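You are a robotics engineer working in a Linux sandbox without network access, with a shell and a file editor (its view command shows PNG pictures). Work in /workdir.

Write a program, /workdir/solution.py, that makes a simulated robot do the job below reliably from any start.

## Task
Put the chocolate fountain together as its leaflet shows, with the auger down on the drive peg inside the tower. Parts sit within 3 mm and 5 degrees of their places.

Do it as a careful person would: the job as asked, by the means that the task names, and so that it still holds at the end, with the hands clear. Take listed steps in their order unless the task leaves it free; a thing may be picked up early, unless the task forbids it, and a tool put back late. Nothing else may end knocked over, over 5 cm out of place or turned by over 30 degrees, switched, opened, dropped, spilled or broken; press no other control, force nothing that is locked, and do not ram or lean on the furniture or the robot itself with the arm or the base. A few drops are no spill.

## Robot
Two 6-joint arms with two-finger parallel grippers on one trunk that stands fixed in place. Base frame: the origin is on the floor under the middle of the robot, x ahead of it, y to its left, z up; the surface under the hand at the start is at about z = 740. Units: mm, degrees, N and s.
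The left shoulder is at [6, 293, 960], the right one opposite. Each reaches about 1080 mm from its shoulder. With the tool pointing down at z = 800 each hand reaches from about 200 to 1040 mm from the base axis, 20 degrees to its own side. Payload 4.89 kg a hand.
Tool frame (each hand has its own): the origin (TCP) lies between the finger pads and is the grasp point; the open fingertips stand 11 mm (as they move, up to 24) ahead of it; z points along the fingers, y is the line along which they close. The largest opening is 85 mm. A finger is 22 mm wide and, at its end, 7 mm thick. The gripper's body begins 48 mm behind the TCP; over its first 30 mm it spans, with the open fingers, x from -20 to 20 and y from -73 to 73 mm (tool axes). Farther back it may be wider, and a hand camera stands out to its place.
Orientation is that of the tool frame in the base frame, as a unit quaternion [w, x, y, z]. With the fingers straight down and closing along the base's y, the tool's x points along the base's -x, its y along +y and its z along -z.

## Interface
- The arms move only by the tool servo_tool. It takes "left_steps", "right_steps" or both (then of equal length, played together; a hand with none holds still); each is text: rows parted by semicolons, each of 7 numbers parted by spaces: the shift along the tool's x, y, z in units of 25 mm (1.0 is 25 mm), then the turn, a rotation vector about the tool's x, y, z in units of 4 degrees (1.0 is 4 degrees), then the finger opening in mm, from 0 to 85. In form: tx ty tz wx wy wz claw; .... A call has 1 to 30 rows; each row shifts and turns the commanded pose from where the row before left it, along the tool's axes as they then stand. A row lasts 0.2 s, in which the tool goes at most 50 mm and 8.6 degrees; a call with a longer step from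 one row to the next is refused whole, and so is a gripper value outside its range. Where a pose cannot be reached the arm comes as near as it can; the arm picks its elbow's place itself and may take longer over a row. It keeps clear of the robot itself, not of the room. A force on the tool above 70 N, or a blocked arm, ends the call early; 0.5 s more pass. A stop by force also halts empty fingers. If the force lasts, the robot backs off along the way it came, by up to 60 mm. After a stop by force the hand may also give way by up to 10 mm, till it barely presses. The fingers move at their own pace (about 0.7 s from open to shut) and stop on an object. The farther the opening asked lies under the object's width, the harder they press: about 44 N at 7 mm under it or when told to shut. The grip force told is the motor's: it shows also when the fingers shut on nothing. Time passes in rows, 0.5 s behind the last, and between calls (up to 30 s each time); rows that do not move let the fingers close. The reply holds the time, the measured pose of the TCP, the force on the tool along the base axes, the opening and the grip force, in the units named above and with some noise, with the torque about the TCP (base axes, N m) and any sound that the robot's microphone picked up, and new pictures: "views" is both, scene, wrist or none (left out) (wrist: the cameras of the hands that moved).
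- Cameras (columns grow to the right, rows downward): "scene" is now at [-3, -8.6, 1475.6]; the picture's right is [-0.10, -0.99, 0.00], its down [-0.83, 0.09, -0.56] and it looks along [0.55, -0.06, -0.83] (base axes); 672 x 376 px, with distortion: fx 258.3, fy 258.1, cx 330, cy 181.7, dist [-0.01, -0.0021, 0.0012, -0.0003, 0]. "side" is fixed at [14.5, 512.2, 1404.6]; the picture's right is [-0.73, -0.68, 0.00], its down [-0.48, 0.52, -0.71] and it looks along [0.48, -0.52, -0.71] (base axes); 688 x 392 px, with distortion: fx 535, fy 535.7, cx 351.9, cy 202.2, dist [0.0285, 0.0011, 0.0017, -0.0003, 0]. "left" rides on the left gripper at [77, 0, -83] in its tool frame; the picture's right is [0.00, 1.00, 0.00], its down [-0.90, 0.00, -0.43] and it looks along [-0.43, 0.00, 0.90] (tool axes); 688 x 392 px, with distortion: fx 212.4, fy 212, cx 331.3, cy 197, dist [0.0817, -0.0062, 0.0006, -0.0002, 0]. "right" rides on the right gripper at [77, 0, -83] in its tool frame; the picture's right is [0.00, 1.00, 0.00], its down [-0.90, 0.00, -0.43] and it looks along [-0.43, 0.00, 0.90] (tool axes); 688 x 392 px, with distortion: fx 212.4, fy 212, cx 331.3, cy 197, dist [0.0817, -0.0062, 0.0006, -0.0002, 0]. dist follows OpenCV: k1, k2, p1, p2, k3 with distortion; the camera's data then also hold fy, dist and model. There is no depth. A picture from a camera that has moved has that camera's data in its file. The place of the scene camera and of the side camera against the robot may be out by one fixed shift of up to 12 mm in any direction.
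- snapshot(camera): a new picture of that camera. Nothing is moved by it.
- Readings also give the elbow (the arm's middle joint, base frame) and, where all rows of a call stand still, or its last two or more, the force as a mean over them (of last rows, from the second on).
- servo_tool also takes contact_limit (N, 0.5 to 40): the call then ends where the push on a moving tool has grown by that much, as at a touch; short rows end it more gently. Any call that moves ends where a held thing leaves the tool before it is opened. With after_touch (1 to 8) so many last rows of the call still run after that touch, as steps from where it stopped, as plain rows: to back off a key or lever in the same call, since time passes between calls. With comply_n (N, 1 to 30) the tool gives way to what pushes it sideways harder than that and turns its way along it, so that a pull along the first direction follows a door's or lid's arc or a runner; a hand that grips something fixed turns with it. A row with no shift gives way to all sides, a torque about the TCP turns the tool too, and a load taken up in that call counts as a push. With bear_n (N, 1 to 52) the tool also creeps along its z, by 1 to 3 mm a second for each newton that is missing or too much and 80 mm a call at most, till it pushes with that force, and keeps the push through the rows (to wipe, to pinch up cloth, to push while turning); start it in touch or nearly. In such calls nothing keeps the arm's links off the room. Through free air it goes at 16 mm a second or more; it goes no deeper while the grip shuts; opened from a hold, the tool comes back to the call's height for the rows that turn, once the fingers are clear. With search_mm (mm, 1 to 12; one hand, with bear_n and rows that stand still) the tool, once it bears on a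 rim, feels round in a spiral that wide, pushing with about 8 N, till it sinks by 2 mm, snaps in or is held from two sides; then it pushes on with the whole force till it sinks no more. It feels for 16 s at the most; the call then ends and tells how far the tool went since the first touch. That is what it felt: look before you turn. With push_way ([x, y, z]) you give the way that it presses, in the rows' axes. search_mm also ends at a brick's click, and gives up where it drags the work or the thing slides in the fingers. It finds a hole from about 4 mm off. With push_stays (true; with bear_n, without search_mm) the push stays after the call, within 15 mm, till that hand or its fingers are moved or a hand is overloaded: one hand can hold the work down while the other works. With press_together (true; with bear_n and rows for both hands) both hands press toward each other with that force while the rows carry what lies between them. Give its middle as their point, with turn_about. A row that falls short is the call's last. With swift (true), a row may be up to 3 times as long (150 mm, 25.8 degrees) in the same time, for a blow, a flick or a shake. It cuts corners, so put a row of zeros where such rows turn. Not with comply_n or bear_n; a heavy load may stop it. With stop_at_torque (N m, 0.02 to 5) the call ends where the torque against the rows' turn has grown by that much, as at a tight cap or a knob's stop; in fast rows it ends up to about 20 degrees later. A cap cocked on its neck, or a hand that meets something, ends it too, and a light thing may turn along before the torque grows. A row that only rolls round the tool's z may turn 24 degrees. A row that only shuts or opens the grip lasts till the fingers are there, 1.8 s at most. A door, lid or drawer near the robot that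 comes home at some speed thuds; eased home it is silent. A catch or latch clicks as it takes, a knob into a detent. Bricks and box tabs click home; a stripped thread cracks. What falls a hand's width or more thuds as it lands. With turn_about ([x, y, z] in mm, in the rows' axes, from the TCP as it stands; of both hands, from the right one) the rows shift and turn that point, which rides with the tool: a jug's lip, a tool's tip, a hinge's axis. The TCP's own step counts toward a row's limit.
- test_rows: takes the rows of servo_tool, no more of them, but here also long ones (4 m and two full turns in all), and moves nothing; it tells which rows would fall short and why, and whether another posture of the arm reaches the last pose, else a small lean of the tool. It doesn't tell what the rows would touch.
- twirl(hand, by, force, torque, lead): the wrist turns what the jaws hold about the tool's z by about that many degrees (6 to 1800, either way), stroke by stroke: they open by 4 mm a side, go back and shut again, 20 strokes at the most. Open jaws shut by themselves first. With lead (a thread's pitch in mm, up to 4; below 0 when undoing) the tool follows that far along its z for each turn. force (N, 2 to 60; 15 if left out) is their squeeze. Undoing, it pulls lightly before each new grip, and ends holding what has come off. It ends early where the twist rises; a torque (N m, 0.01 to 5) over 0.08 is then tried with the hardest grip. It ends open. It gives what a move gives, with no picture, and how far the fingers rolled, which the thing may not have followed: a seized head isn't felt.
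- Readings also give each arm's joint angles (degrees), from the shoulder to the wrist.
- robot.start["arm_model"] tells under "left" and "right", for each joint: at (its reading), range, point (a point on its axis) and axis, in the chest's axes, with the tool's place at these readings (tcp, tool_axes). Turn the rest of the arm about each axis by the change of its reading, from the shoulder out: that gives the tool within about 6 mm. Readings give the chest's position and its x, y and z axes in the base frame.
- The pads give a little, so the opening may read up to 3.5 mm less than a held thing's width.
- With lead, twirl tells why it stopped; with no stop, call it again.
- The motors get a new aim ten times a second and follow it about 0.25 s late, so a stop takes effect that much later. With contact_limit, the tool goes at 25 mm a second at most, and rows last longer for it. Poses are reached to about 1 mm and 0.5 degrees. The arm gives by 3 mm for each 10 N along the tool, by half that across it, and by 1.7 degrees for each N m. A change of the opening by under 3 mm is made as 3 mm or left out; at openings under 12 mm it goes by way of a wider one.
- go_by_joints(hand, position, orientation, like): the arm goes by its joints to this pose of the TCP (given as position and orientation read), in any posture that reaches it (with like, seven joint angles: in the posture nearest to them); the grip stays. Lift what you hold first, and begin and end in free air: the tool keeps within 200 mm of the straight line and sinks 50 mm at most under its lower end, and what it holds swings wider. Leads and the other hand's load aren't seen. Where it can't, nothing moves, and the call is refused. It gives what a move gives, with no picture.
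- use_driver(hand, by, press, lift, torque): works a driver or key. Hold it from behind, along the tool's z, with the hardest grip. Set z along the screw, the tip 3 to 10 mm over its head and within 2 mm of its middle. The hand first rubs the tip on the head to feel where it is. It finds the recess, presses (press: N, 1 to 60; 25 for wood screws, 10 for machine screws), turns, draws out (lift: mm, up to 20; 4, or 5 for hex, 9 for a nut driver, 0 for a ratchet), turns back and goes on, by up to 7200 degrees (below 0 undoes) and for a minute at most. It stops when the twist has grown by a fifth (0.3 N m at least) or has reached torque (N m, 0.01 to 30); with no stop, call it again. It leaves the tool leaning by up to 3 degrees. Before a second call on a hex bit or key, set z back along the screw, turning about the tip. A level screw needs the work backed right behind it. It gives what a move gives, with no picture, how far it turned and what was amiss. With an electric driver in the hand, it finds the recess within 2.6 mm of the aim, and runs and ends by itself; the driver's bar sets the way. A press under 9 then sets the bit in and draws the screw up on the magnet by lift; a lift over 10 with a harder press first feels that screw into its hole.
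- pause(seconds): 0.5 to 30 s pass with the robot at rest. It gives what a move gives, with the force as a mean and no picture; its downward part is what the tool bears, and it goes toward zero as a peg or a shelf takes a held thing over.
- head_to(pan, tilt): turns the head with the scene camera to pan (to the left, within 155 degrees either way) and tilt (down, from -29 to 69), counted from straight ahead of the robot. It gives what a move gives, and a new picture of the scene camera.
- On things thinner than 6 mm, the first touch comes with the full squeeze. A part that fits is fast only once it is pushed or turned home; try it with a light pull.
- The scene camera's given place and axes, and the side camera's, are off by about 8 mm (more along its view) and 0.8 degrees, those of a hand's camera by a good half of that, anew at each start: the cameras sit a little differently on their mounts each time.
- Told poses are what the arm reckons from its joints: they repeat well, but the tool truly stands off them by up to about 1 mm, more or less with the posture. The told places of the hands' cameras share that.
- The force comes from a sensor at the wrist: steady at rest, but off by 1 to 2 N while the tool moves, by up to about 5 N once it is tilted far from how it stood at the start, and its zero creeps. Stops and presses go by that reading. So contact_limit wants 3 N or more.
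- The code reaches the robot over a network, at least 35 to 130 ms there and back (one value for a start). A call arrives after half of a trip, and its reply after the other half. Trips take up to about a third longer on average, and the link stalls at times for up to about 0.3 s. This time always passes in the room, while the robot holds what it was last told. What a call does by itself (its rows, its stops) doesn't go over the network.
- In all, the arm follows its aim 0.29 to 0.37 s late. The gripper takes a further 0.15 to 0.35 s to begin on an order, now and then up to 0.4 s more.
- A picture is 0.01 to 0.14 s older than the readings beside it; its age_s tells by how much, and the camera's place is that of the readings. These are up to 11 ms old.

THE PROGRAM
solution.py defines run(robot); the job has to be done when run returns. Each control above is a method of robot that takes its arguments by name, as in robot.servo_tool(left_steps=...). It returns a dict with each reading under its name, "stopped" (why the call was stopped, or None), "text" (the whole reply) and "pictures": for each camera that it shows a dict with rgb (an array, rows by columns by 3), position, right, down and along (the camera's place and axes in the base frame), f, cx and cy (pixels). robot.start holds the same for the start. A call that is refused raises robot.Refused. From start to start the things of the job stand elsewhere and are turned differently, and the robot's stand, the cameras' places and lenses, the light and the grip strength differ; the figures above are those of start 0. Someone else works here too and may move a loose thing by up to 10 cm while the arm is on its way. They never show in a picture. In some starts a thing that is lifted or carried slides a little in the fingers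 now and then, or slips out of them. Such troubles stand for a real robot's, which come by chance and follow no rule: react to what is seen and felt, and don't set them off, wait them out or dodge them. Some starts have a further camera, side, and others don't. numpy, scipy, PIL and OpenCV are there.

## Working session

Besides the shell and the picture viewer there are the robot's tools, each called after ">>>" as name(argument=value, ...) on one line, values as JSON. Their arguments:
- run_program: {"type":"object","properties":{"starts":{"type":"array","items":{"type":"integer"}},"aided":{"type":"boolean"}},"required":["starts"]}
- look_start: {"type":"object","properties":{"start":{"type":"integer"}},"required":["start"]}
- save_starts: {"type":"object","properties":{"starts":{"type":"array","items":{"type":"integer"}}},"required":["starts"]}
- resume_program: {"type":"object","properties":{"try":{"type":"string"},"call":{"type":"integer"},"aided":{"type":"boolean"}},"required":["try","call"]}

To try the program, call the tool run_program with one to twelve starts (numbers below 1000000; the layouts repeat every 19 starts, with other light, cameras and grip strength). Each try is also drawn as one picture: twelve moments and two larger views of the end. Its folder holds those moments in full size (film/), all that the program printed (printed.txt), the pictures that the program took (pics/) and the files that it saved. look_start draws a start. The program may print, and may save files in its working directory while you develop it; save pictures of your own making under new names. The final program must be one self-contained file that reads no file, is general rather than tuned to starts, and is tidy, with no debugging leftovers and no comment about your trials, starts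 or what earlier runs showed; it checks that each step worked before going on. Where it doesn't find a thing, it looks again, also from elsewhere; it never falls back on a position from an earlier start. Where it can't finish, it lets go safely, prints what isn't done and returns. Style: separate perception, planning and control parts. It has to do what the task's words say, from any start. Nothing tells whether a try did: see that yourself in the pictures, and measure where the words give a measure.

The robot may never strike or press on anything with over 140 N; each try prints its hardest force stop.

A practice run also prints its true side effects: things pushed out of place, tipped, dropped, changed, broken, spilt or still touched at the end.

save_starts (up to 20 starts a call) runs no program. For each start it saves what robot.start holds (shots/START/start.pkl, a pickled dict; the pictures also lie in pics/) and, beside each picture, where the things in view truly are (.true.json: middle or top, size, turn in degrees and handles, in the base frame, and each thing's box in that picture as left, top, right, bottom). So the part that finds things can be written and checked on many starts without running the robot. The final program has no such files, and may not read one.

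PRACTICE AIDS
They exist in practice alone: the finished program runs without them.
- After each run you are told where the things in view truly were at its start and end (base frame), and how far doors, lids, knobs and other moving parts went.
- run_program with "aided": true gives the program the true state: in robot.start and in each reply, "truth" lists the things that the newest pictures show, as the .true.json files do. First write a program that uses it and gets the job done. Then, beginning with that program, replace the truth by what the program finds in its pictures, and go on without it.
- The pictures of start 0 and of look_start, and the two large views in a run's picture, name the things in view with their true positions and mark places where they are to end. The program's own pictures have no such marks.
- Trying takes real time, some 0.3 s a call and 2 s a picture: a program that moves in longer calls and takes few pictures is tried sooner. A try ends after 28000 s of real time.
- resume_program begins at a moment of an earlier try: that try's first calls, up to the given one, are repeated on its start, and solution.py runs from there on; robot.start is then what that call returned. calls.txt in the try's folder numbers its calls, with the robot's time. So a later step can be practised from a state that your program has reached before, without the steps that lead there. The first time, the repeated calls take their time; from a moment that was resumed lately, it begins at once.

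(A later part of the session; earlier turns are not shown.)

```bash
cd /workdir; cat src/c_plan.py src/d_ctrl.py
```

```text
# ======================================================================================
# Planning
# ======================================================================================
# A pose is (x, y, z, yaw, lean_x, lean_y): the TCP's place; the fingers, pointing down, are turned
# by yaw about the vertical and then leaned by the rotation vector (lean_x, lean_y, 0).

ROOMY = 22.0  # the clearance kept wherever there is a choice
ARM_MARGIN = 60.0  # kept between the two arms, over and above that
SIDE_PLAY = 14.0  # how much wider than a lying part the fingers open
CRUISE = TOWER.height + ROOMY  # long ways lead over the tallest part, wherever it may stand now

# A way to take a lying part: the pose, the width between the pads, how far the hand is rolled about
# the part's axis and how much this grip is disliked.
Grip = namedtuple("Grip", "pose width roll cost")


def pose_at(place, yaw=0.0):
    return np.array([*place, yaw, 0.0, 0.0])


def axes_of(poses):
    rows = np.radians(np.atleast_2d(poses))
    lean = Rotation.from_rotvec(np.column_stack([rows[:, 4:], np.zeros(len(rows))]))
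    axes = (lean * Rotation.from_rotvec(rows[:, 3:4] * UP)).as_matrix() @ FINGERS_DOWN
    return axes if np.ndim(poses) == 2 else axes[0]


def pose_of(place, axes):
    hinge = np.cross(-UP, axes[:, 2])
    angle = np.degrees(np.arctan2(np.linalg.norm(hinge), -axes[2, 2]))
    spin = turn(unit(hinge), -angle) @ axes @ FINGERS_DOWN
    return np.array([*place, np.degrees(np.arctan2(spin[1, 0], spin[0, 0])),
                     *(angle * unit(hinge)[:2])])


def moved(pose, shift):
    return pose + np.append(shift, np.zeros(3))


def at_height(pose, z):
    return moved(pose, (z - pose[2]) * UP)


def backed(pose, distance):
    """The pose drawn back along the fingers."""
    return moved(pose, -distance * axes_of(pose)[:, 2])


def between(start, goal, step=25.0, angle=7.0):
    change = goal - start
    count = max(np.linalg.norm(change[:3]) / step, np.linalg.norm(change[3:]) / angle)
    return np.linspace(start, goal, int(count) + 2)


def way_in(pose):
    """Poses along the fingers that lead in to this one."""
    return between(backed(pose, 60), pose, 20)


def looking_at(target, distance, yaw, pitch):
    """The pose whose camera looks at the target from this far, `pitch` degrees off the vertical."""
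    axes = turn(UP, yaw) @ turn([0, 1, 0], CAMERA_PITCH - pitch) @ FINGERS_DOWN
    return pose_of(target - axes @ (CAMERA_PLACE + distance * CAMERA_AXES[:, 2]), axes)


def camera_over(place, z, yaw):
    """The upright pose, at height z, whose camera is straight over the place."""
    return pose_at(np.append(place[:2], z) + CAMERA_PLACE[0] * heading(float(yaw)), yaw)


def side_grips(part, placement, holds):
    """The grips round a lying part at these holds, with the fingertips just clear of the table."""
    for hold in holds:
        for (rank, tilt), flip in product(enumerate(np.radians(hold.tilts)), (1, -1)):
            along = -np.cos(tilt) * UP - np.sin(tilt) * placement.axis
            depth = min(10.0, (part.radius - 3.5 - 11 * abs(np.sin(tilt))) / np.cos(tilt))
            yield grip_at(placement.foot + hold.height * placement.axis + depth * along, along,
                          flip * np.cross(UP, placement.axis), hold.width, 0, rank)


def flight_grips(placement, crest):
    """The grips that pinch two turns of a lying auger's flight; they need little room beside it."""
    axis, middle = placement.axis, FLIGHT_START + 2 * FLIGHT_PITCH
    for roll, flip in product((0, 20, -20, 35, -35, 50, -50), (1, -1)):
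        outward = turn(axis, roll) @ UP
        groove = crest + FLIGHT_PITCH * (roll / 360 + 0.5)
        height = groove + FLIGHT_PITCH * np.round((middle - groove) / FLIGHT_PITCH)
        yield grip_at(placement.foot + height * axis + (SHAFT_RADIUS + 2.5) * outward, -outward,
                      flip * turn(outward, FLIGHT_SLOPE) @ axis, FLIGHT_PITCH + 1.5,
                      roll, abs(roll) / 10)


def grip_at(fingertips, along, closing, width, roll, cost):
    axes = np.column_stack([np.cross(closing, along), closing, along])
    return Grip(pose_of(fingertips - finger_reach(width) * along, axes), width, roll, cost)


def in_hand(pose, placement):
    """A placement as seen from the tool's frame."""
    axes = axes_of(pose)
    return Placement((placement.foot - pose[:3]) @ axes, placement.axis @ axes)


def swing(pose, held, foot, rotation):
    """Poses that take the foot of a part, held as given, to a new place and turn it on the way."""
    first = pose[:3] + axes_of(pose) @ held.foot
    spin = Rotation.from_matrix(rotation).as_rotvec()
    count = max(np.linalg.norm(foot - first) / 15, np.degrees(np.linalg.norm(spin)) / 4)
    poses = []
    for share in np.linspace(0, 1, int(count) + 2):
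        axes = Rotation.from_rotvec(share * spin).as_matrix() @ axes_of(pose)
        poses.append(pose_of(first + share * (foot - first) - axes @ held.foot, axes))
    poses = np.array(poses)
    poses[:, 3] = np.unwrap(poses[:, 3], period=360)
    return poses


def hand_spheres(opening):
    """Spheres (x, y, z, radius) in the tool's frame that make up the hand and its camera."""
    half, tip = opening / 2, finger_reach(opening)
    spheres = [(82, 0, -95, 22), (55, 0, -115, 12), (-45, 0, -115, 22), (0, 0, -115, 40),
               (0, 0, -155, 42), (0, 0, -200, 44)]
    for side in (-1, 1):
        spheres += [(x, side * (half + 3.5), tip - back, 3.5) for x in (-7.5, 7.5)
                    for back in (3.5, 14)]
        spheres += [(0, side * (half + 5), tip - 30, 11), (0, side * (half + 15), tip - 52, 17),
                    (0, side * (36 + 0.4 * half), tip - 78, 20), (0, side * 48, -92, 20),
                    (0, side * 18, -74, 25)]
    return np.array(spheres, float)


def part_spheres(part, placement):
    """Spheres that stand in for a part, in the frame in which its placement is given."""
    first = unit(np.cross(placement.axis, [0.31, 0.95, 0.0]) + 1e-6)
    second = np.cross(placement.axis, first)
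    if part.radius < 30:
        return np.array([[*(placement.foot + height * placement.axis), part.radius]
                         for height in np.arange(part.radius / 2, part.height, part.radius)])
    rim = heading(np.arange(0, 360, 30.0))[:, :2] @ [first, second] * (part.radius - 12)
    return np.column_stack([placement.foot + 10 * placement.axis + rim, np.full(len(rim), 15.0)])


class Arm:
    """The geometry of one arm, solved for the elbow-up posture in which it starts."""

    def __init__(self, model, chest):
        points, axes = np.array(model["point"]) + chest, np.array(model["axis"])
        wrist = points[5] + axes[5] * ((points[6] - points[5]) @ axes[5])
        self.root = points[0]
        self.offset = (wrist - self.root) @ axes[1]
        self.upper = np.linalg.norm(np.cross(points[3] - points[1], axes[1]))
        self.fore = np.linalg.norm(np.cross(points[4] - points[3], axes[1]))
        self.link = np.linalg.norm(wrist - points[5])
        self.tool = np.linalg.norm(np.array(model["tcp"]) + chest - wrist)

    def bearing(self, place):
        """The yaw that leaves the last joint in the middle of its range over this place."""
        x, y = place[0] - self.root[0], place[1] - self.root[1]
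        return np.degrees(np.arctan2(y, x) - np.arcsin(np.clip(self.offset / np.hypot(x, y), -1, 1)))

    def solve(self, poses):
        """For each pose: the degrees left to the nearest joint limit, and the links as spheres."""
        axes = axes_of(poses)
        wrist = poses[:, :3] - self.tool * axes[:, :, 2]
        ahead = heading(self.bearing(wrist.T))
        across = np.cross(UP, ahead)
        link = unit(np.cross(axes[:, :, 2], across))
        knuckle = wrist - self.link * link
        hand_joint = knuckle - self.offset * across
        out, up = ((hand_joint - self.root) * ahead).sum(1), hand_joint[:, 2] - self.root[2]
        bend = np.arccos(np.clip((out ** 2 + up ** 2 - self.upper ** 2 - self.fore ** 2)
                                 / (2 * self.upper * self.fore), -1, 1))
        rise = np.arctan2(up, out) + np.arctan2(self.fore * np.sin(bend),
                                                self.upper + self.fore * np.cos(bend))
        elbow = self.root + self.upper * (np.cos(rise)[:, None] * ahead + np.sin(rise)[:, None] * UP)
        roll = np.arccos(np.clip(-(link * axes[:, :, 0]).sum(1), -1, 1))
        sideways = np.arcsin(np.abs((axes[:, :, 2] * across).sum(1)))
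        slack = np.min([np.degrees(bend) - 20, 158 - np.degrees(bend), 165 - np.degrees(roll),
                        62 - np.degrees(sideways), out - 120], 0)
        inward = self.offset * across
        links = [(wrist, 48), (knuckle, 48), (knuckle - 35 * link, 42), (hand_joint, 45),
                 (hand_joint - 0.2 * inward, 42), (hand_joint + 0.5 * inward, 45), (elbow, 70)]
        links += [(elbow + share * (hand_joint - elbow), 48) for share in (0.2, 0.4, 0.6, 0.8)]
        links += [(self.root + inward + share * (elbow - self.root), 65)
                  for share in (0.25, 0.5, 0.75, 1)]
        return slack, np.stack([np.column_stack([at, np.full(len(at), radius)])
                                for at, radius in links], 1)

    def body(self, poses, carried):
        """The joint slack, and all spheres of the arm and of what rides on its tool."""
        slack, links = self.solve(poses)
        centres = poses[:, None, :3] + carried[:, :3] @ axes_of(poses).transpose(0, 2, 1)
        radii = np.broadcast_to(carried[:, 3:], centres.shape[:2] + (1,))
        return slack, np.concatenate([links, np.concatenate([centres, radii], 2)], 1)


class Room:
    """What an arm has to keep clear of: the table, the wall, upright cylinders and spheres."""

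    def __init__(self, table, wall, cylinders, spheres):
        self.table, self.wall = table, wall
        self.cylinders = np.asarray(cylinders, np.float32).reshape(-1, 5)  # x, y, radius, low, high
        self.spheres = np.asarray(spheres, np.float32).reshape(-1, 4)

    def clearance(self, spheres):
        """The least gap between these spheres and the things in the room, counted up to 60 mm."""
        reach = np.linalg.norm(spheres[:, None, :3] - self.spheres[:, :3], axis=2)
        gap = min(60.0, (reach - spheres[:, 3:] - self.spheres[:, 3]).min() - ARM_MARGIN)
        spheres = spheres[spheres[:, 2] - spheres[:, 3] < self.table + TALLEST + 60]
        if len(spheres):
            middle, extent = spheres[:, :2].mean(0), np.ptp(spheres[:, :2], axis=0).max()
            near = self.level_gaps(middle[None])[0] < extent + 130
            x, y, z, radius = spheres.T[:, :, None]
            cx, cy, size, low, high = self.cylinders[near].T
            level = np.maximum(np.hypot(x - cx, y - cy) - size, 0)
            plumb = np.maximum(np.maximum(low - z, z - high), 0)
            gap = (np.sqrt(level ** 2 + plumb ** 2) - radius).min(initial=gap)
        return gap

    def level_gaps(self, places):
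        """The gap between each place and each cylinder, seen from above."""
        x, y, radius = self.cylinders.T[:3]
        return np.hypot(places[:, :1] - x, places[:, 1:2] - y) - radius

    def free_spots(self, around, front):
        """Places on the bare table near here, the roomiest and nearest first."""
        grid = Grid(around, 320, 20)
        places = np.column_stack([grid.x.ravel(), grid.y.ravel()])
        room = np.min([self.level_gaps(places).min(1), places[:, 0] - front - 30,
                       places[:, 1] - self.wall - 100], 0).reshape(grid.x.shape)
        merits = 100 + np.minimum(room, 110) - 0.15 * grid.distance(around)
        return [np.append(place, self.table)
                for merit, place in grid.peaks(merits * (room > 45), 24, 35) if merit > 0]


class Planner:
    """Judges poses and finds ways for one arm, with a given opening and load, in a given room."""

    def __init__(self, arm, room, opening=WIDEST, load=np.zeros((0, 4))):
        self.arm, self.room = arm, room
        self.hand = hand_spheres(opening)
        self.loaded = np.concatenate([self.hand, load])

    def gaps(self, poses, loaded=False):
        """The clearance at each pose; minus infinity where the arm does not reach it."""
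        poses = np.atleast_2d(poses)
        slack, body = self.arm.body(poses, self.hand)
        _, y, z, radius = body.transpose(2, 0, 1)
        usable = (slack > 0) & ((y - radius).min(1) > self.room.wall)
        fingertips = radius < 5  # they may come close to the table
        gaps = np.where(usable, (z - radius + 12 * fingertips).min(1) - self.room.table, -np.inf)
        if loaded:
            body = self.arm.body(poses, self.loaded)[1]
        for index in np.flatnonzero(usable):
            gaps[index] = min(gaps[index], self.room.clearance(np.float32(body[index])))
        return gaps

    def merit(self, poses):
        """The least clearance of these poses, and a merit that also prefers an easy posture."""
        poses = np.atleast_2d(poses)
        gap = self.gaps(poses).min()
        twist = np.abs(poses[:, 3] - self.arm.bearing(poses.T)).max()
        slack = self.arm.solve(poses)[0].min()
        across = max(-poses[0, 1] * np.sign(self.arm.root[1]), 0)
        return gap, min(gap, ROOMY + 8) + 0.2 * min(slack, 25) - 0.04 * twist - 0.03 * across

    def leads_clear(self, poses):
        """Whether this way, with the load, gets into the clear and nowhere tighter than it began."""
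        if self.gaps(poses[-1], loaded=True)[0] < ROOMY / 2:
            return False
        gaps = self.gaps(poses, loaded=True)
        return gaps.min() >= min(gaps[0] - 0.5, ROOMY / 2)

    def route(self, start, goal):
        """The corners of a clear way: straight if there is room, else up, across and down."""
        hang = max((self.loaded[:, 3] - self.loaded[:, :3] @ axes_of(end)[2]).max()
                   for end in (start, goal))
        lowest = self.room.table + (CRUISE + hang if apart(start, goal) > 100 else 0)
        if (min(start[2], goal[2]) >= lowest
                and self.gaps(between(start, goal), loaded=True).min() >= ROOMY):
            return [goal]
        best, best_gap = None, 2.0
        heights = {max(z, lowest) for z in (start[2], goal[2],
                                            *(self.room.table + np.arange(120, 441, 20)))}
        for z in sorted(heights, key=lambda z: (round(abs(z - start[2]) + abs(z - goal[2])), z)):
            first, second = at_height(start, z), at_height(goal, z)
            gap = self.gaps(between(first, second), loaded=True).min()
            for end, corner in ((start, first), (goal, second)):
                if gap > best_gap:
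                    shaft = self.gaps(between(end, corner))
                    if shaft[1:].min() < min(shaft[0] - 2, ROOMY / 2) or np.isinf(shaft[-1]):
                        gap = -np.inf
            if gap > best_gap:
                best, best_gap = [first, second, goal], gap
            if gap >= ROOMY:
                break
        return best



# ======================================================================================
# Control
# ======================================================================================

FREE_SPEED, CARRY_SPEED = 200.0, 110.0


class Setback(Exception):
    """A step did not work out; the job looks around again and goes on from what it sees."""


class Hand:
    """Moves one arm, works its fingers and takes its camera's pictures."""

    def __init__(self, robot, side, readings):
        self.robot, self.side, self.readings = robot, side, readings
        self.arm = Arm(robot.start["arm_model"][side], np.array(robot.start["chest position"]))
        self.order = self.opening  # the opening that the fingers are told to have
        self.holding = False
        self.mount = np.zeros(6)   # correction of the camera's place on the hand
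        self.offset = np.zeros(3)  # how far this arm's readings lie off the common frame

    def read(self, name):
        return np.array(self.readings[f"{self.side}_{name}"], float)

    @property
    def opening(self):
        return float(np.clip(self.read("grip_width"), 0, WIDEST))

    @property
    def pose(self):
        axes = Rotation.from_quat(np.roll(self.read("orientation"), -1)).as_matrix()
        return pose_of(self.read("position") - self.offset, axes)

    def body(self):
        return self.arm.body(self.pose[None], hand_spheres(self.opening))[1][0]

    def shoot(self):
        """A picture taken at rest, and the opening of the fingers that show in it."""
        self.stand_still(2)
        return self.robot.snapshot(camera=self.side)["pictures"][self.side], self.opening

    def view(self, shot=None):
        return View(*(shot or self.shoot()), self.mount, self.offset)

    def play(self, poses, **options):
        """Go through the poses, one a row. Tells whether an expected stop ended it early."""
        axes = axes_of(poses)
        back = axes[:-1].transpose(0, 2, 1)
        shifts = (back @ np.diff(poses[:, :3], axis=0)[:, :, None])[:, :, 0] / 25
        turns = np.degrees(Rotation.from_matrix(back @ axes[1:]).as_rotvec()) / 4
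        rows = [" ".join(f"{value:.4f}" for value in (*shift, *spin, self.order))
                for shift, spin in zip(shifts, turns)]
        for first in range(0, len(rows), 30):
            steps = {f"{self.side}_steps": "; ".join(rows[first:first + 30])}
            try:
                reply = self.robot.servo_tool(**steps, **options)
            except self.robot.Refused as refusal:
                raise Setback(str(refusal)) from refusal
            self.readings.update(reply)
            reason = reply["stopped"] or ""
            if self.holding and (self.opening < 6 or "left the tool" in reason):
                self.holding = False
                raise Setback("the part slipped out of the fingers")
            if reason and not options:
                raise Setback(reason)
            if reason:
                return True
        return False

    def follow(self, corners, speed=FREE_SPEED):
        """Go through the corners in free air, easing into and out of each."""
        poses = [self.pose]
        for corner in corners:
            start, change = poses[-1], corner - poses[-1]
            rows = max(np.linalg.norm(change[:3]) / (0.2 * speed),
                       np.linalg.norm(change[3:]) / min(7.5, speed / 20))
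            if rows > 0.01:
                count = int(np.ceil(rows)) + 2
                pace = np.minimum(np.minimum(np.arange(1, count + 1), np.arange(count, 0, -1)), 3)
                pace = pace if pace.sum() >= 3 * rows else np.ones(count)
                poses += list(start + np.outer(np.cumsum(pace) / pace.sum(), change))
        if len(poses) > 1:
            self.play(np.array(poses))
        if np.linalg.norm(self.pose[:3] - corners[-1][:3]) > 8:
            raise Setback(f"the {self.side} arm fell short")

    def settle(self, goal):
        """Take out what is left of the error after a move, as far as the arm can."""
        for _ in range(2):
            error = np.abs(self.pose - goal)
            if error[:3].max() < 0.9 and error[3:].max() < 0.5:
                break
            self.play(np.array([self.pose, goal, goal, goal]))

    def feel(self, goal, force=5.0, step=5.0):
        """Go straight toward the goal until something is touched; tells whether it was."""
        return self.play(between(self.pose, goal, step), contact_limit=force)

    def twist(self, degrees):
        """Turn about the vertical under a light push; tells whether the turn met a stop."""
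        goal = self.pose + [0, 0, 0, degrees, 0, 0]
        return self.play(between(self.pose, goal, angle=2.4), bear_n=5, stop_at_torque=0.1)

    def grip(self, opening):
        self.order, self.holding = float(min(opening, WIDEST)), False
        self.stand_still(3)

    def clasp(self, width):
        """Shut the fingers; tells whether they hold something of this width, else opens them."""
        before = self.order
        self.grip(0)
        self.holding = abs(self.opening - width) < 4.5
        if not self.holding:
            self.grip(before)
        return self.holding

    def stand_still(self, rows, **options):
        return self.play(np.array([self.pose] * (rows + 1)), **options)
```

```bash
cd /workdir; cat src/e_job.py
```

```text
# ======================================================================================
# The job
# ======================================================================================

SETBACKS_A_PART = 7
YAWS = np.arange(-165.0, 166.0, 15.0)
SHIFT_YAWS, SHIFT_LIFTS = (0, 30, -30, 60, -60, 90, -90, 120, -120), (5, 50, 110, 160)
LOOK_HEIGHT, CLEAR_HEIGHT, SURVEY_HEIGHT, PARK_HEIGHT = 191.0, 260.0, 320.0, 340.0
SURVEY_PLACES = ((-110, 230), (40, 280), (190, 230), (170, 0), (0, 0))
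CALIBRATION_LOOKS = ((290, 0, 25), (225, 70, 25), (225, 0, 0), (225, -70, 25), (235, 0, 42),
                     (215, 0, 25))

# What a hand carries: the part, its placement in the tool's frame and the pose it was taken in.
Load = namedtuple("Load", "hand part placement taken")
# How a lying part is moved: the grip, the poses that carry it, the pose that sets it down and the
# placement that it then has.
Shift = namedtuple("Shift", "hand grip way end goal")


class Job:
    """Keeps what is known of the table and takes the steps of the leaflet one by one."""

    def __init__(self, robot):
        self.robot = robot
        readings = dict(robot.start)
        self.hands = [Hand(robot, side, readings) for side in ("left", "right")]
        self.calibrated = []    # the hands whose cameras have been calibrated
        self.base = None        # the base's foot
        self.front = self.wall = None
        self.clutter = None     # columns of things that are not parts of the fountain
        self.loose = {}         # the placements of the parts that are still to be fitted
        self.mistakes = []      # (part, place) of things that a close look showed not to be it
        self.fitted = []
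        self.load = None

    @property
    def table(self):
        return self.base[2]

    @property
    def to_do(self):
        return LEAFLET_ORDER[len(self.fitted):]

    # ---- the room and ways through it

    def room(self, hand, without=None):
        cylinders = [(*self.base[:2], radius, self.table + part.seat + low,
                      self.table + part.seat + high)
                     for part in [BASE] + self.fitted for radius, low, high in part.solids]
        if self.clutter is None:
            cylinders.append((*self.base[:2], 2000, self.table, self.table + 145))
        else:
            cylinders += [(x, y, 6, self.table, top) for x, y, top in self.clutter]
        for part, (foot, axis) in self.loose.items():
            if part is without:
                continue
            if axis[2] > 0.9:
                cylinders += [(*foot[:2], radius, foot[2] + low, foot[2] + high)
                              for radius, low, high in part.solids]
            else:
                cylinders += [(x, y, radius, self.table, z + radius)
                              for x, y, z, radius in part_spheres(part, Placement(foot, axis))]
        other = next(each for each in self.hands if each is not hand)
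        _, y, _, radius = hand.body().T
        return Room(self.table, min(self.wall, (y - radius).min() - 5), cylinders, other.body())

    def planner(self, hand, opening=None, without=None):
        if self.load and self.load.hand is hand:
            return Planner(hand.arm, self.room(hand, self.load.part), hand.opening,
                           part_spheres(self.load.part, self.load.placement))
        return Planner(hand.arm, self.room(hand, without), opening or hand.order)

    def go(self, hand, goal):
        corners = self.planner(hand).route(hand.pose, goal)
        if corners is None:
            raise Setback(f"there is no clear way for the {hand.side} arm")
        hand.follow(corners, CARRY_SPEED if self.load else FREE_SPEED)

    def go_to_first(self, hand, poses, gap=ROOMY):
        """Go to the first of the poses that has room and a way to it; tells whether one had."""
        planner = self.planner(hand)
        for pose in poses:
            corners = planner.gaps(pose)[0] >= gap and planner.route(hand.pose, pose)
            if corners:
                hand.follow(corners)
                return True
        return False

    def rise(self, hand):
        """Draw the hand back along its fingers, then take it up to above the whole fountain."""
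        if hand.pose[2] < self.table + CLEAR_HEIGHT - 10:
            if np.linalg.norm(hand.pose[4:]) > 5:
                hand.follow([backed(hand.pose, 60)], CARRY_SPEED / 2)
            hand.follow([at_height(hand.pose, self.table + CLEAR_HEIGHT)], CARRY_SPEED)

    def park(self, hand):
        """Take the empty hand up and aside, out of the other's way."""
        self.rise(hand)
        side = np.sign(hand.arm.root[1])
        hand.order = WIDEST
        self.go_to_first(hand, [pose_at([x, self.base[1] + side * out, self.table + PARK_HEIGHT])
                                for out in range(530, 190, -30) for x in (520, 620)], gap=35)

    # ---- looking around

    def find_base(self):
        """Find the base roughly, in the first pictures or else by turning the head."""
        pictures = self.robot.start["pictures"]
        views = [hand.view((pictures[hand.side], hand.opening) if hand.side in pictures else None)
                 for hand in self.hands]
        views += [View(pictures["scene"])] if "scene" in pictures else []
        grid = Grid((600, 0), 600, 3)
        score, foot = find_standing(views, BASE, grid, NOMINAL_TABLE, slack=9)
        for pan in (0, -30, 30):
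            if score < 0.3:
                views.append(View(self.robot.head_to(pan=pan, tilt=50)["pictures"]["scene"]))
                score, foot = find_standing(views, BASE, grid, NOMINAL_TABLE, slack=12)
        self.base = foot
        self.front, self.wall = table_edges(views, foot, self.table)

    def sweep(self, hand, shift):
        """Pictures of this arm's half of the table, from over everything on it."""
        side, shots = np.sign(hand.arm.root[1]), []
        for ahead, out in SURVEY_PLACES:
            place = self.base + [ahead + shift, side * (out + shift), SURVEY_HEIGHT]
            inward = unit((np.array([520, side * 120, 0]) - place) * [1, 1, 0])
            if self.go_to_first(hand, [pose_at(place + step * inward) for step in range(0, 200, 20)]):
                shots.append(hand.shoot())
        if not shots:
            raise Setback(f"the {hand.side} arm cannot look over the table")
        return shots

    def calibrate(self, hand):
        """Learn how this hand's camera sits, and the base's exact place, from views of the base."""
        shots = []
        for distance, yaw, pitch in CALIBRATION_LOOKS:
            if self.go_to_first(hand, [looking_at(self.base + 75 * UP, distance, yaw + extra, pitch)
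                                       for extra in (0, 35, -35, 90, -90)]):
                shots.append(hand.shoot())
        if len(shots) < 4:
            raise Setback(f"the {hand.side} arm cannot look at the base")
        views = [hand.view(shot) for shot in shots]
        _, guess = find_standing(views, BASE, Grid(self.base, 250, 2), self.table, slack=3)
        foot, share, mount = calibrate_mount(views, guess)
        if share < 0.85:
            self.base = guess
            raise Setback("the base was not made out")
        hand.mount = mount
        if self.calibrated and apart(foot, self.base) < 4:
            hand.offset = foot - self.base
        else:
            self.base = foot
        self.calibrated.append(hand)
        return shots

    def track_base(self, views, tolerance):
        """Find the base anew by its bowl's rim; tells whether it has been moved."""
        foot, share = measure_standing(views, BOWL, self.base, (5, 5, 0.1))
        if share < 0.45:
            _, guess = find_standing(views, BOWL, Grid(self.base, 240, 2), self.table)
            foot, share = measure_standing(views, BOWL, guess, (5, 5, 0.1))
            if share < 0.45:
                raise Setback("the base was not made out")
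        shifted = apart(foot, self.base) > tolerance
        if shifted:
            self.base[:2] = foot[:2]
        return shifted

    def survey(self, shift):
        """Look the table over with both hands and take stock of what is on it."""
        views = []
        for hand in self.hands:
            shots = self.sweep(hand, shift)
            if not self.calibrated:
                _, self.base = find_standing([hand.view(shot) for shot in shots], BASE,
                                             Grid((600, 0), 600, 3), self.table, slack=4)
            if hand not in self.calibrated:
                shots += self.calibrate(hand)
            self.park(hand)
            views += [hand.view(shot) for shot in shots]
        self.track_base(views[-1:], tolerance=4)
        self.front, self.wall = table_edges(views, self.base, self.table)
        columns = map_clutter(views, self.base, self.table, self.front, self.wall)
        self.loose = find_parts(views, self.to_do, self.base, self.front, self.wall, self.mistakes)
        self.mistakes = [(part, place) for part, place in self.mistakes if part in self.loose]
        for part, placement in [(BASE, Placement(self.base)), *self.loose.items()]:
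            columns = columns[off_axis(columns, part, placement) > part.radius + 20]
        self.clutter = columns

    def look_down(self, hand, place, yaw):
        """A view from straight over the place, with the hand turned about as given."""
        yaws = sorted(YAWS, key=lambda each: abs(each - yaw))
        if not self.go_to_first(hand, [camera_over(place, place[2] + LOOK_HEIGHT + rise, each)
                                       for rise in (0, 50, 100) for each in yaws]):
            raise Setback("there is no room to look closely")
        return hand.view()

    # ---- taking a part

    def choose(self, options, what, least=3.0):
        """Of (planner, poses, result) options, the result of the one with the most merit."""
        best, best_merit = None, -np.inf
        for planner, poses, result in options:
            gap, merit = planner.merit(poses)
            if gap >= least and merit > best_merit:
                best, best_merit = result, merit
        if best is None:
            raise Setback(f"there is no room to {what}")
        return best

    def take(self, part):
        """Grip a standing part from above."""
        foot = self.loose[part].foot
        opening = min(WIDEST, part.grip_width + 30)
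        grip, hover = part.grip_height * UP, (part.height + 55) * UP
        high, options = self.base + PARK_HEIGHT * UP, []
        for hand in self.hands:
            if hand.arm.solve(pose_at(high, hand.arm.bearing(high))[None])[0][0] > 0:
                planner = self.planner(hand, opening, without=part)
                options += [(planner, between(pose_at(foot + grip, yaw),
                                              pose_at(foot + LOOK_HEIGHT * UP, yaw), 35), (hand, yaw))
                            for yaw in YAWS]
        hand, yaw = self.choose(options, f"take the {part.name}")
        hand.order = opening
        view = self.look_down(hand, foot, yaw)
        if part is not AUGER:
            _, foot = find_standing([view], part, Grid(foot, part.radius + 25, 1.5), foot[2])
        foot = self.recognise(view, part, foot, doubtful=True)
        self.go(hand, pose_at(foot + LOOK_HEIGHT * UP, yaw))
        self.approach(hand, pose_at(foot + hover, yaw), part)
        foot = self.recognise(hand.view(), part, foot)
        self.approach(hand, pose_at(foot + grip, yaw), part)
        self.clasp(hand, part, part.grip_width, Placement(foot))

    def recognise(self, view, part, guess, doubtful=False):
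        """The exact foot of a part that stands near the guess."""
        foot, share = measure_standing([view], part, guess)
        if share < 0.65 or (apart(foot, guess) > 4 and not doubtful):
            if doubtful:
                self.mistakes.append((part, guess))
            raise Setback(f"the {part.name} is not where it was seen")
        if abs(foot[2] - self.table) < 5:
            foot[2] = self.table
        self.loose[part] = Placement(foot)
        return foot

    @staticmethod
    def approach(hand, goal, part):
        if hand.feel(goal):
            raise Setback(f"the fingers met something beside the {part.name}")
        hand.settle(goal)

    def clasp(self, hand, part, width, placement):
        if not hand.clasp(width):
            raise Setback(f"the {part.name} is not well in the fingers")
        foot, axis = in_hand(hand.pose, placement)
        self.load = Load(hand, part, Placement(foot * [1, 0, 1], axis), hand.pose)

    def let_go(self, play=22):
        hand, self.load = self.load.hand, None
        hand.grip(hand.opening + play)

    # ---- standing a lying part up

    def look_at_lying(self, part):
        """Measure a lying part from above, and from beyond the bowl's rim if it is near that."""
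        foot, axis = self.loose[part]
        middle = foot + axis * part.height / 2
        outward = unit((middle - self.base) * [1, 1, 0])
        hand = min(self.hands, key=lambda hand: apart(hand.arm.root, middle))
        view = self.look_down(hand, self.base + max(apart(middle, self.base), 150) * outward,
                              hand.arm.bearing(middle))
        for other, placement in [(BASE, Placement(self.base)), *self.loose.items()]:
            if placement.axis[2] > 0.9:
                view.hide(other, placement.foot)
        grid = Grid(middle, 110, 1)
        bearings = np.degrees(np.arctan2(axis[1], axis[0])) + np.arange(-12, 13, 1.5)
        score, placement = find_lying([view], part, grid, self.table,
                                      np.append(bearings, bearings + 180), grid.distance(middle) < 20)[0]
        if score < 0.65:
            self.mistakes.append((part, middle))
            raise Setback(f"the {part.name} is not where it was seen")
        self.loose[part] = placement
        self.park(hand)
        return view

    def usable(self, part, grips):
        """Those of the grips that have room, as (hand, grip), the best first."""
        found = []
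        for grip, hand in product(grips, self.hands):
            gap, merit = self.planner(hand, grip.width + SIDE_PLAY, part).merit(way_in(grip.pose))
            if gap >= 3:
                found.append((merit - grip.cost, (hand, grip)))
        return [option for _, option in sorted(found, key=lambda item: -item[0])]

    def plan_shift(self, part, grips, upright):
        """How to tip a lying part up with one of the grips, or to lay it where that can be done."""
        foot, axis = placement = self.loose[part]
        for hand, grip in self.usable(part, grips)[:6]:
            room, held = self.room(hand, without=part), in_hand(grip.pose, placement)
            planner = Planner(hand.arm, room, grip.width + SIDE_PLAY, part_spheres(part, held))
            spots = room.free_spots(foot + axis * part.height / 2, self.front)
            for spot, yaw in product(spots, SHIFT_YAWS):
                rotation = turn(UP, yaw) @ (turn(np.cross(axis, UP), 90) if upright else
                                            turn(axis, -grip.roll))
                goal = Placement(spot) if upright else Placement(
                    spot + (part.radius - 1) * UP - rotation @ axis * part.height / 2, rotation @ axis)
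                end = swing(grip.pose, held, goal.foot, rotation)[-1]
                if planner.gaps(way_in(end)).min() < 10 or not (
                        upright or self.usable(part, side_grips(part, goal, part.holds[:1]))):
                    continue
                for lift in SHIFT_LIFTS:
                    height = lift + part.radius / 2
                    start = backed(grip.pose, height / -axes_of(grip.pose)[2, 2]) if grip.roll else \
                        moved(grip.pose, height * UP)
                    way = swing(start, held, goal.foot + height * UP, rotation)
                    if planner.leads_clear(np.vstack([between(grip.pose, start), way,
                                                      between(way[-1], end)])):
                        return Shift(hand, grip, way, end, goal)
        return None

    def shift(self, part, plan):
        hand, grip = plan.hand, plan.grip
        hand.order = grip.width + SIDE_PLAY
        self.go(hand, way_in(grip.pose)[0])
        self.approach(hand, grip.pose, part)
        self.clasp(hand, part, grip.width, self.loose[part])
        hand.follow(plan.way[:1], CARRY_SPEED)
        hand.play(np.vstack([hand.pose, plan.way[1:]]))
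        hand.settle(plan.way[-1])
        if not hand.feel(moved(plan.end, -12 * UP), force=3, step=3):
            raise Setback(f"the {part.name} did not come down on the table")
        self.let_go(SIDE_PLAY)
        self.loose[part] = plan.goal
        self.park(hand)

    def stand_up(self, part):
        """Tip a lying part onto its foot, first laying it somewhere roomier if need be."""
        for _ in range(3):
            view, placement = self.look_at_lying(part), self.loose[part]
            plan = self.plan_shift(part, side_grips(part, placement, part.holds[:1]), upright=True)
            if plan:
                return self.shift(part, plan)
            grips = list(side_grips(part, placement, part.holds))
            if part is AUGER:
                grips += flight_grips(placement, flight_crest(view, placement))
            plan = self.plan_shift(part, grips, upright=False)
            if not plan:
                break
            self.shift(part, plan)
        raise Setback(f"there is no room to stand the {part.name} up")

    # ---- fitting it

    def bring_over(self):
        """Carry the part to just over the fountain. Returns the pose in which it is seated."""
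        hand, part, (held, _), _ = self.load

        def holding(height, yaw):
            return pose_at(self.base + height * UP - axes_of(pose_at(self.base, yaw)) @ held, yaw)

        hover = max(each.seat + each.height for each in [BASE] + self.fitted) + 32
        planner = self.planner(hand)
        swings = (0, 35, 70) if part is AUGER else (0,)
        yaw = self.choose([(planner, [holding(height, yaw + extra) for extra in swings
                                      for height in (part.seat + 15, hover)], yaw)
                           for yaw in YAWS], "reach the fountain", least=0.0)
        for _ in range(4):
            self.go(hand, holding(hover, yaw))
            view = hand.view()
            view.hide(part, self.base + hover * UP)
            if not self.track_base([view], tolerance=2):
                hand.settle(holding(hover, yaw))
                return holding(part.seat, yaw)
        raise Setback("the base does not stay in one place")

    def lower(self, seat):
        """Lower the held part onto its seat, feeling its way where it catches."""
        hand, part = self.load.hand, self.load.part
        floor = self.table + TOWER.seat + TOWER.height - 44 if TOWER in self.fitted else -np.inf
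        bottom = max(seat[2] - 3, floor)
        caught = max(bottom, seat[2]) + 8  # from lower than this the part is left to slide home
        hand.feel(at_height(seat, bottom))
        for _ in range(2):
            if hand.pose[2] > caught and part is AUGER and hand.twist(66):
                break
            if hand.pose[2] > caught:
                hand.stand_still(3, bear_n=8, search_mm=4)
                hand.feel(at_height(hand.pose, bottom))
        if hand.pose[2] > seat[2] + 30:
            raise Setback(f"the {part.name} does not go on")

    def feel_top(self, hand, part):
        """How far the part's top stands over its place on the fountain, by touch."""
        on_top = pose_at(self.base + (part.seat + part.height + finger_reach(part.top_opening)) * UP,
                         hand.pose[3])
        hand.follow([at_height(hand.pose, max(hand.pose[2], on_top[2] + 35))], CARRY_SPEED)
        hand.grip(part.top_opening)
        hand.settle(at_height(on_top, hand.pose[2]))
        if not (hand.feel(moved(on_top, 16 * UP), force=4)
                or hand.feel(moved(on_top, -7 * UP), force=4, step=2)):
            raise Setback(f"the {part.name} is not on the fountain")
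        excess = hand.pose[2] - on_top[2]
        hand.follow([moved(on_top, (excess + 15) * UP)], CARRY_SPEED)
        return excess

    def fit(self, part):
        if part not in self.loose:
            raise Setback(f"the {part.name} was not found")
        if self.loose[part].axis[2] < 0.9:
            self.stand_up(part)
        self.take(part)
        hand = self.load.hand
        self.lower(self.bring_over())
        self.let_go()
        if abs(self.feel_top(hand, part)) > 2.5:
            raise Setback(f"the {part.name} is not on its seat")
        del self.loose[part]
        self.fitted.append(part)
        self.park(hand)

    # ---- the whole

    def put_down(self):
        """Put the held part back where it was taken, or failing that down where it is."""
        hand = self.load.hand
        with suppress(Setback):
            self.go(hand, moved(self.load.taken, 30 * UP))
        if hand.holding:
            hand.feel(at_height(hand.pose, self.table + 20), force=4)
            self.let_go(SIDE_PLAY)

    def withdraw(self):
        """Put down what is still held, and take both hands up and aside."""
        if self.load and self.load.hand.holding:
            with suppress(Setback):
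                self.put_down()
        self.load = None
        for hand in sorted(self.hands, key=lambda hand: hand.pose[2]):
            with suppress(Setback):
                self.park(hand)

    def run(self):
        self.find_base()
        setbacks = Counter()
        while self.to_do and setbacks[self.to_do[0]] < SETBACKS_A_PART:
            self.withdraw()
            try:
                self.survey(shift=(0, -40, 40)[setbacks[self.to_do[0]] % 3])
                for part in self.to_do:
                    self.fit(part)
            except Setback as setback:
                print(f"Setback: {setback}.")
                setbacks.update(self.to_do[:1])
        self.withdraw()
        if self.to_do:
            print("Not done, still to be fitted:", ", ".join(part.name for part in self.to_do))
        else:
            print("The fountain is put together.")


def run(robot):
    Job(robot).run()
```

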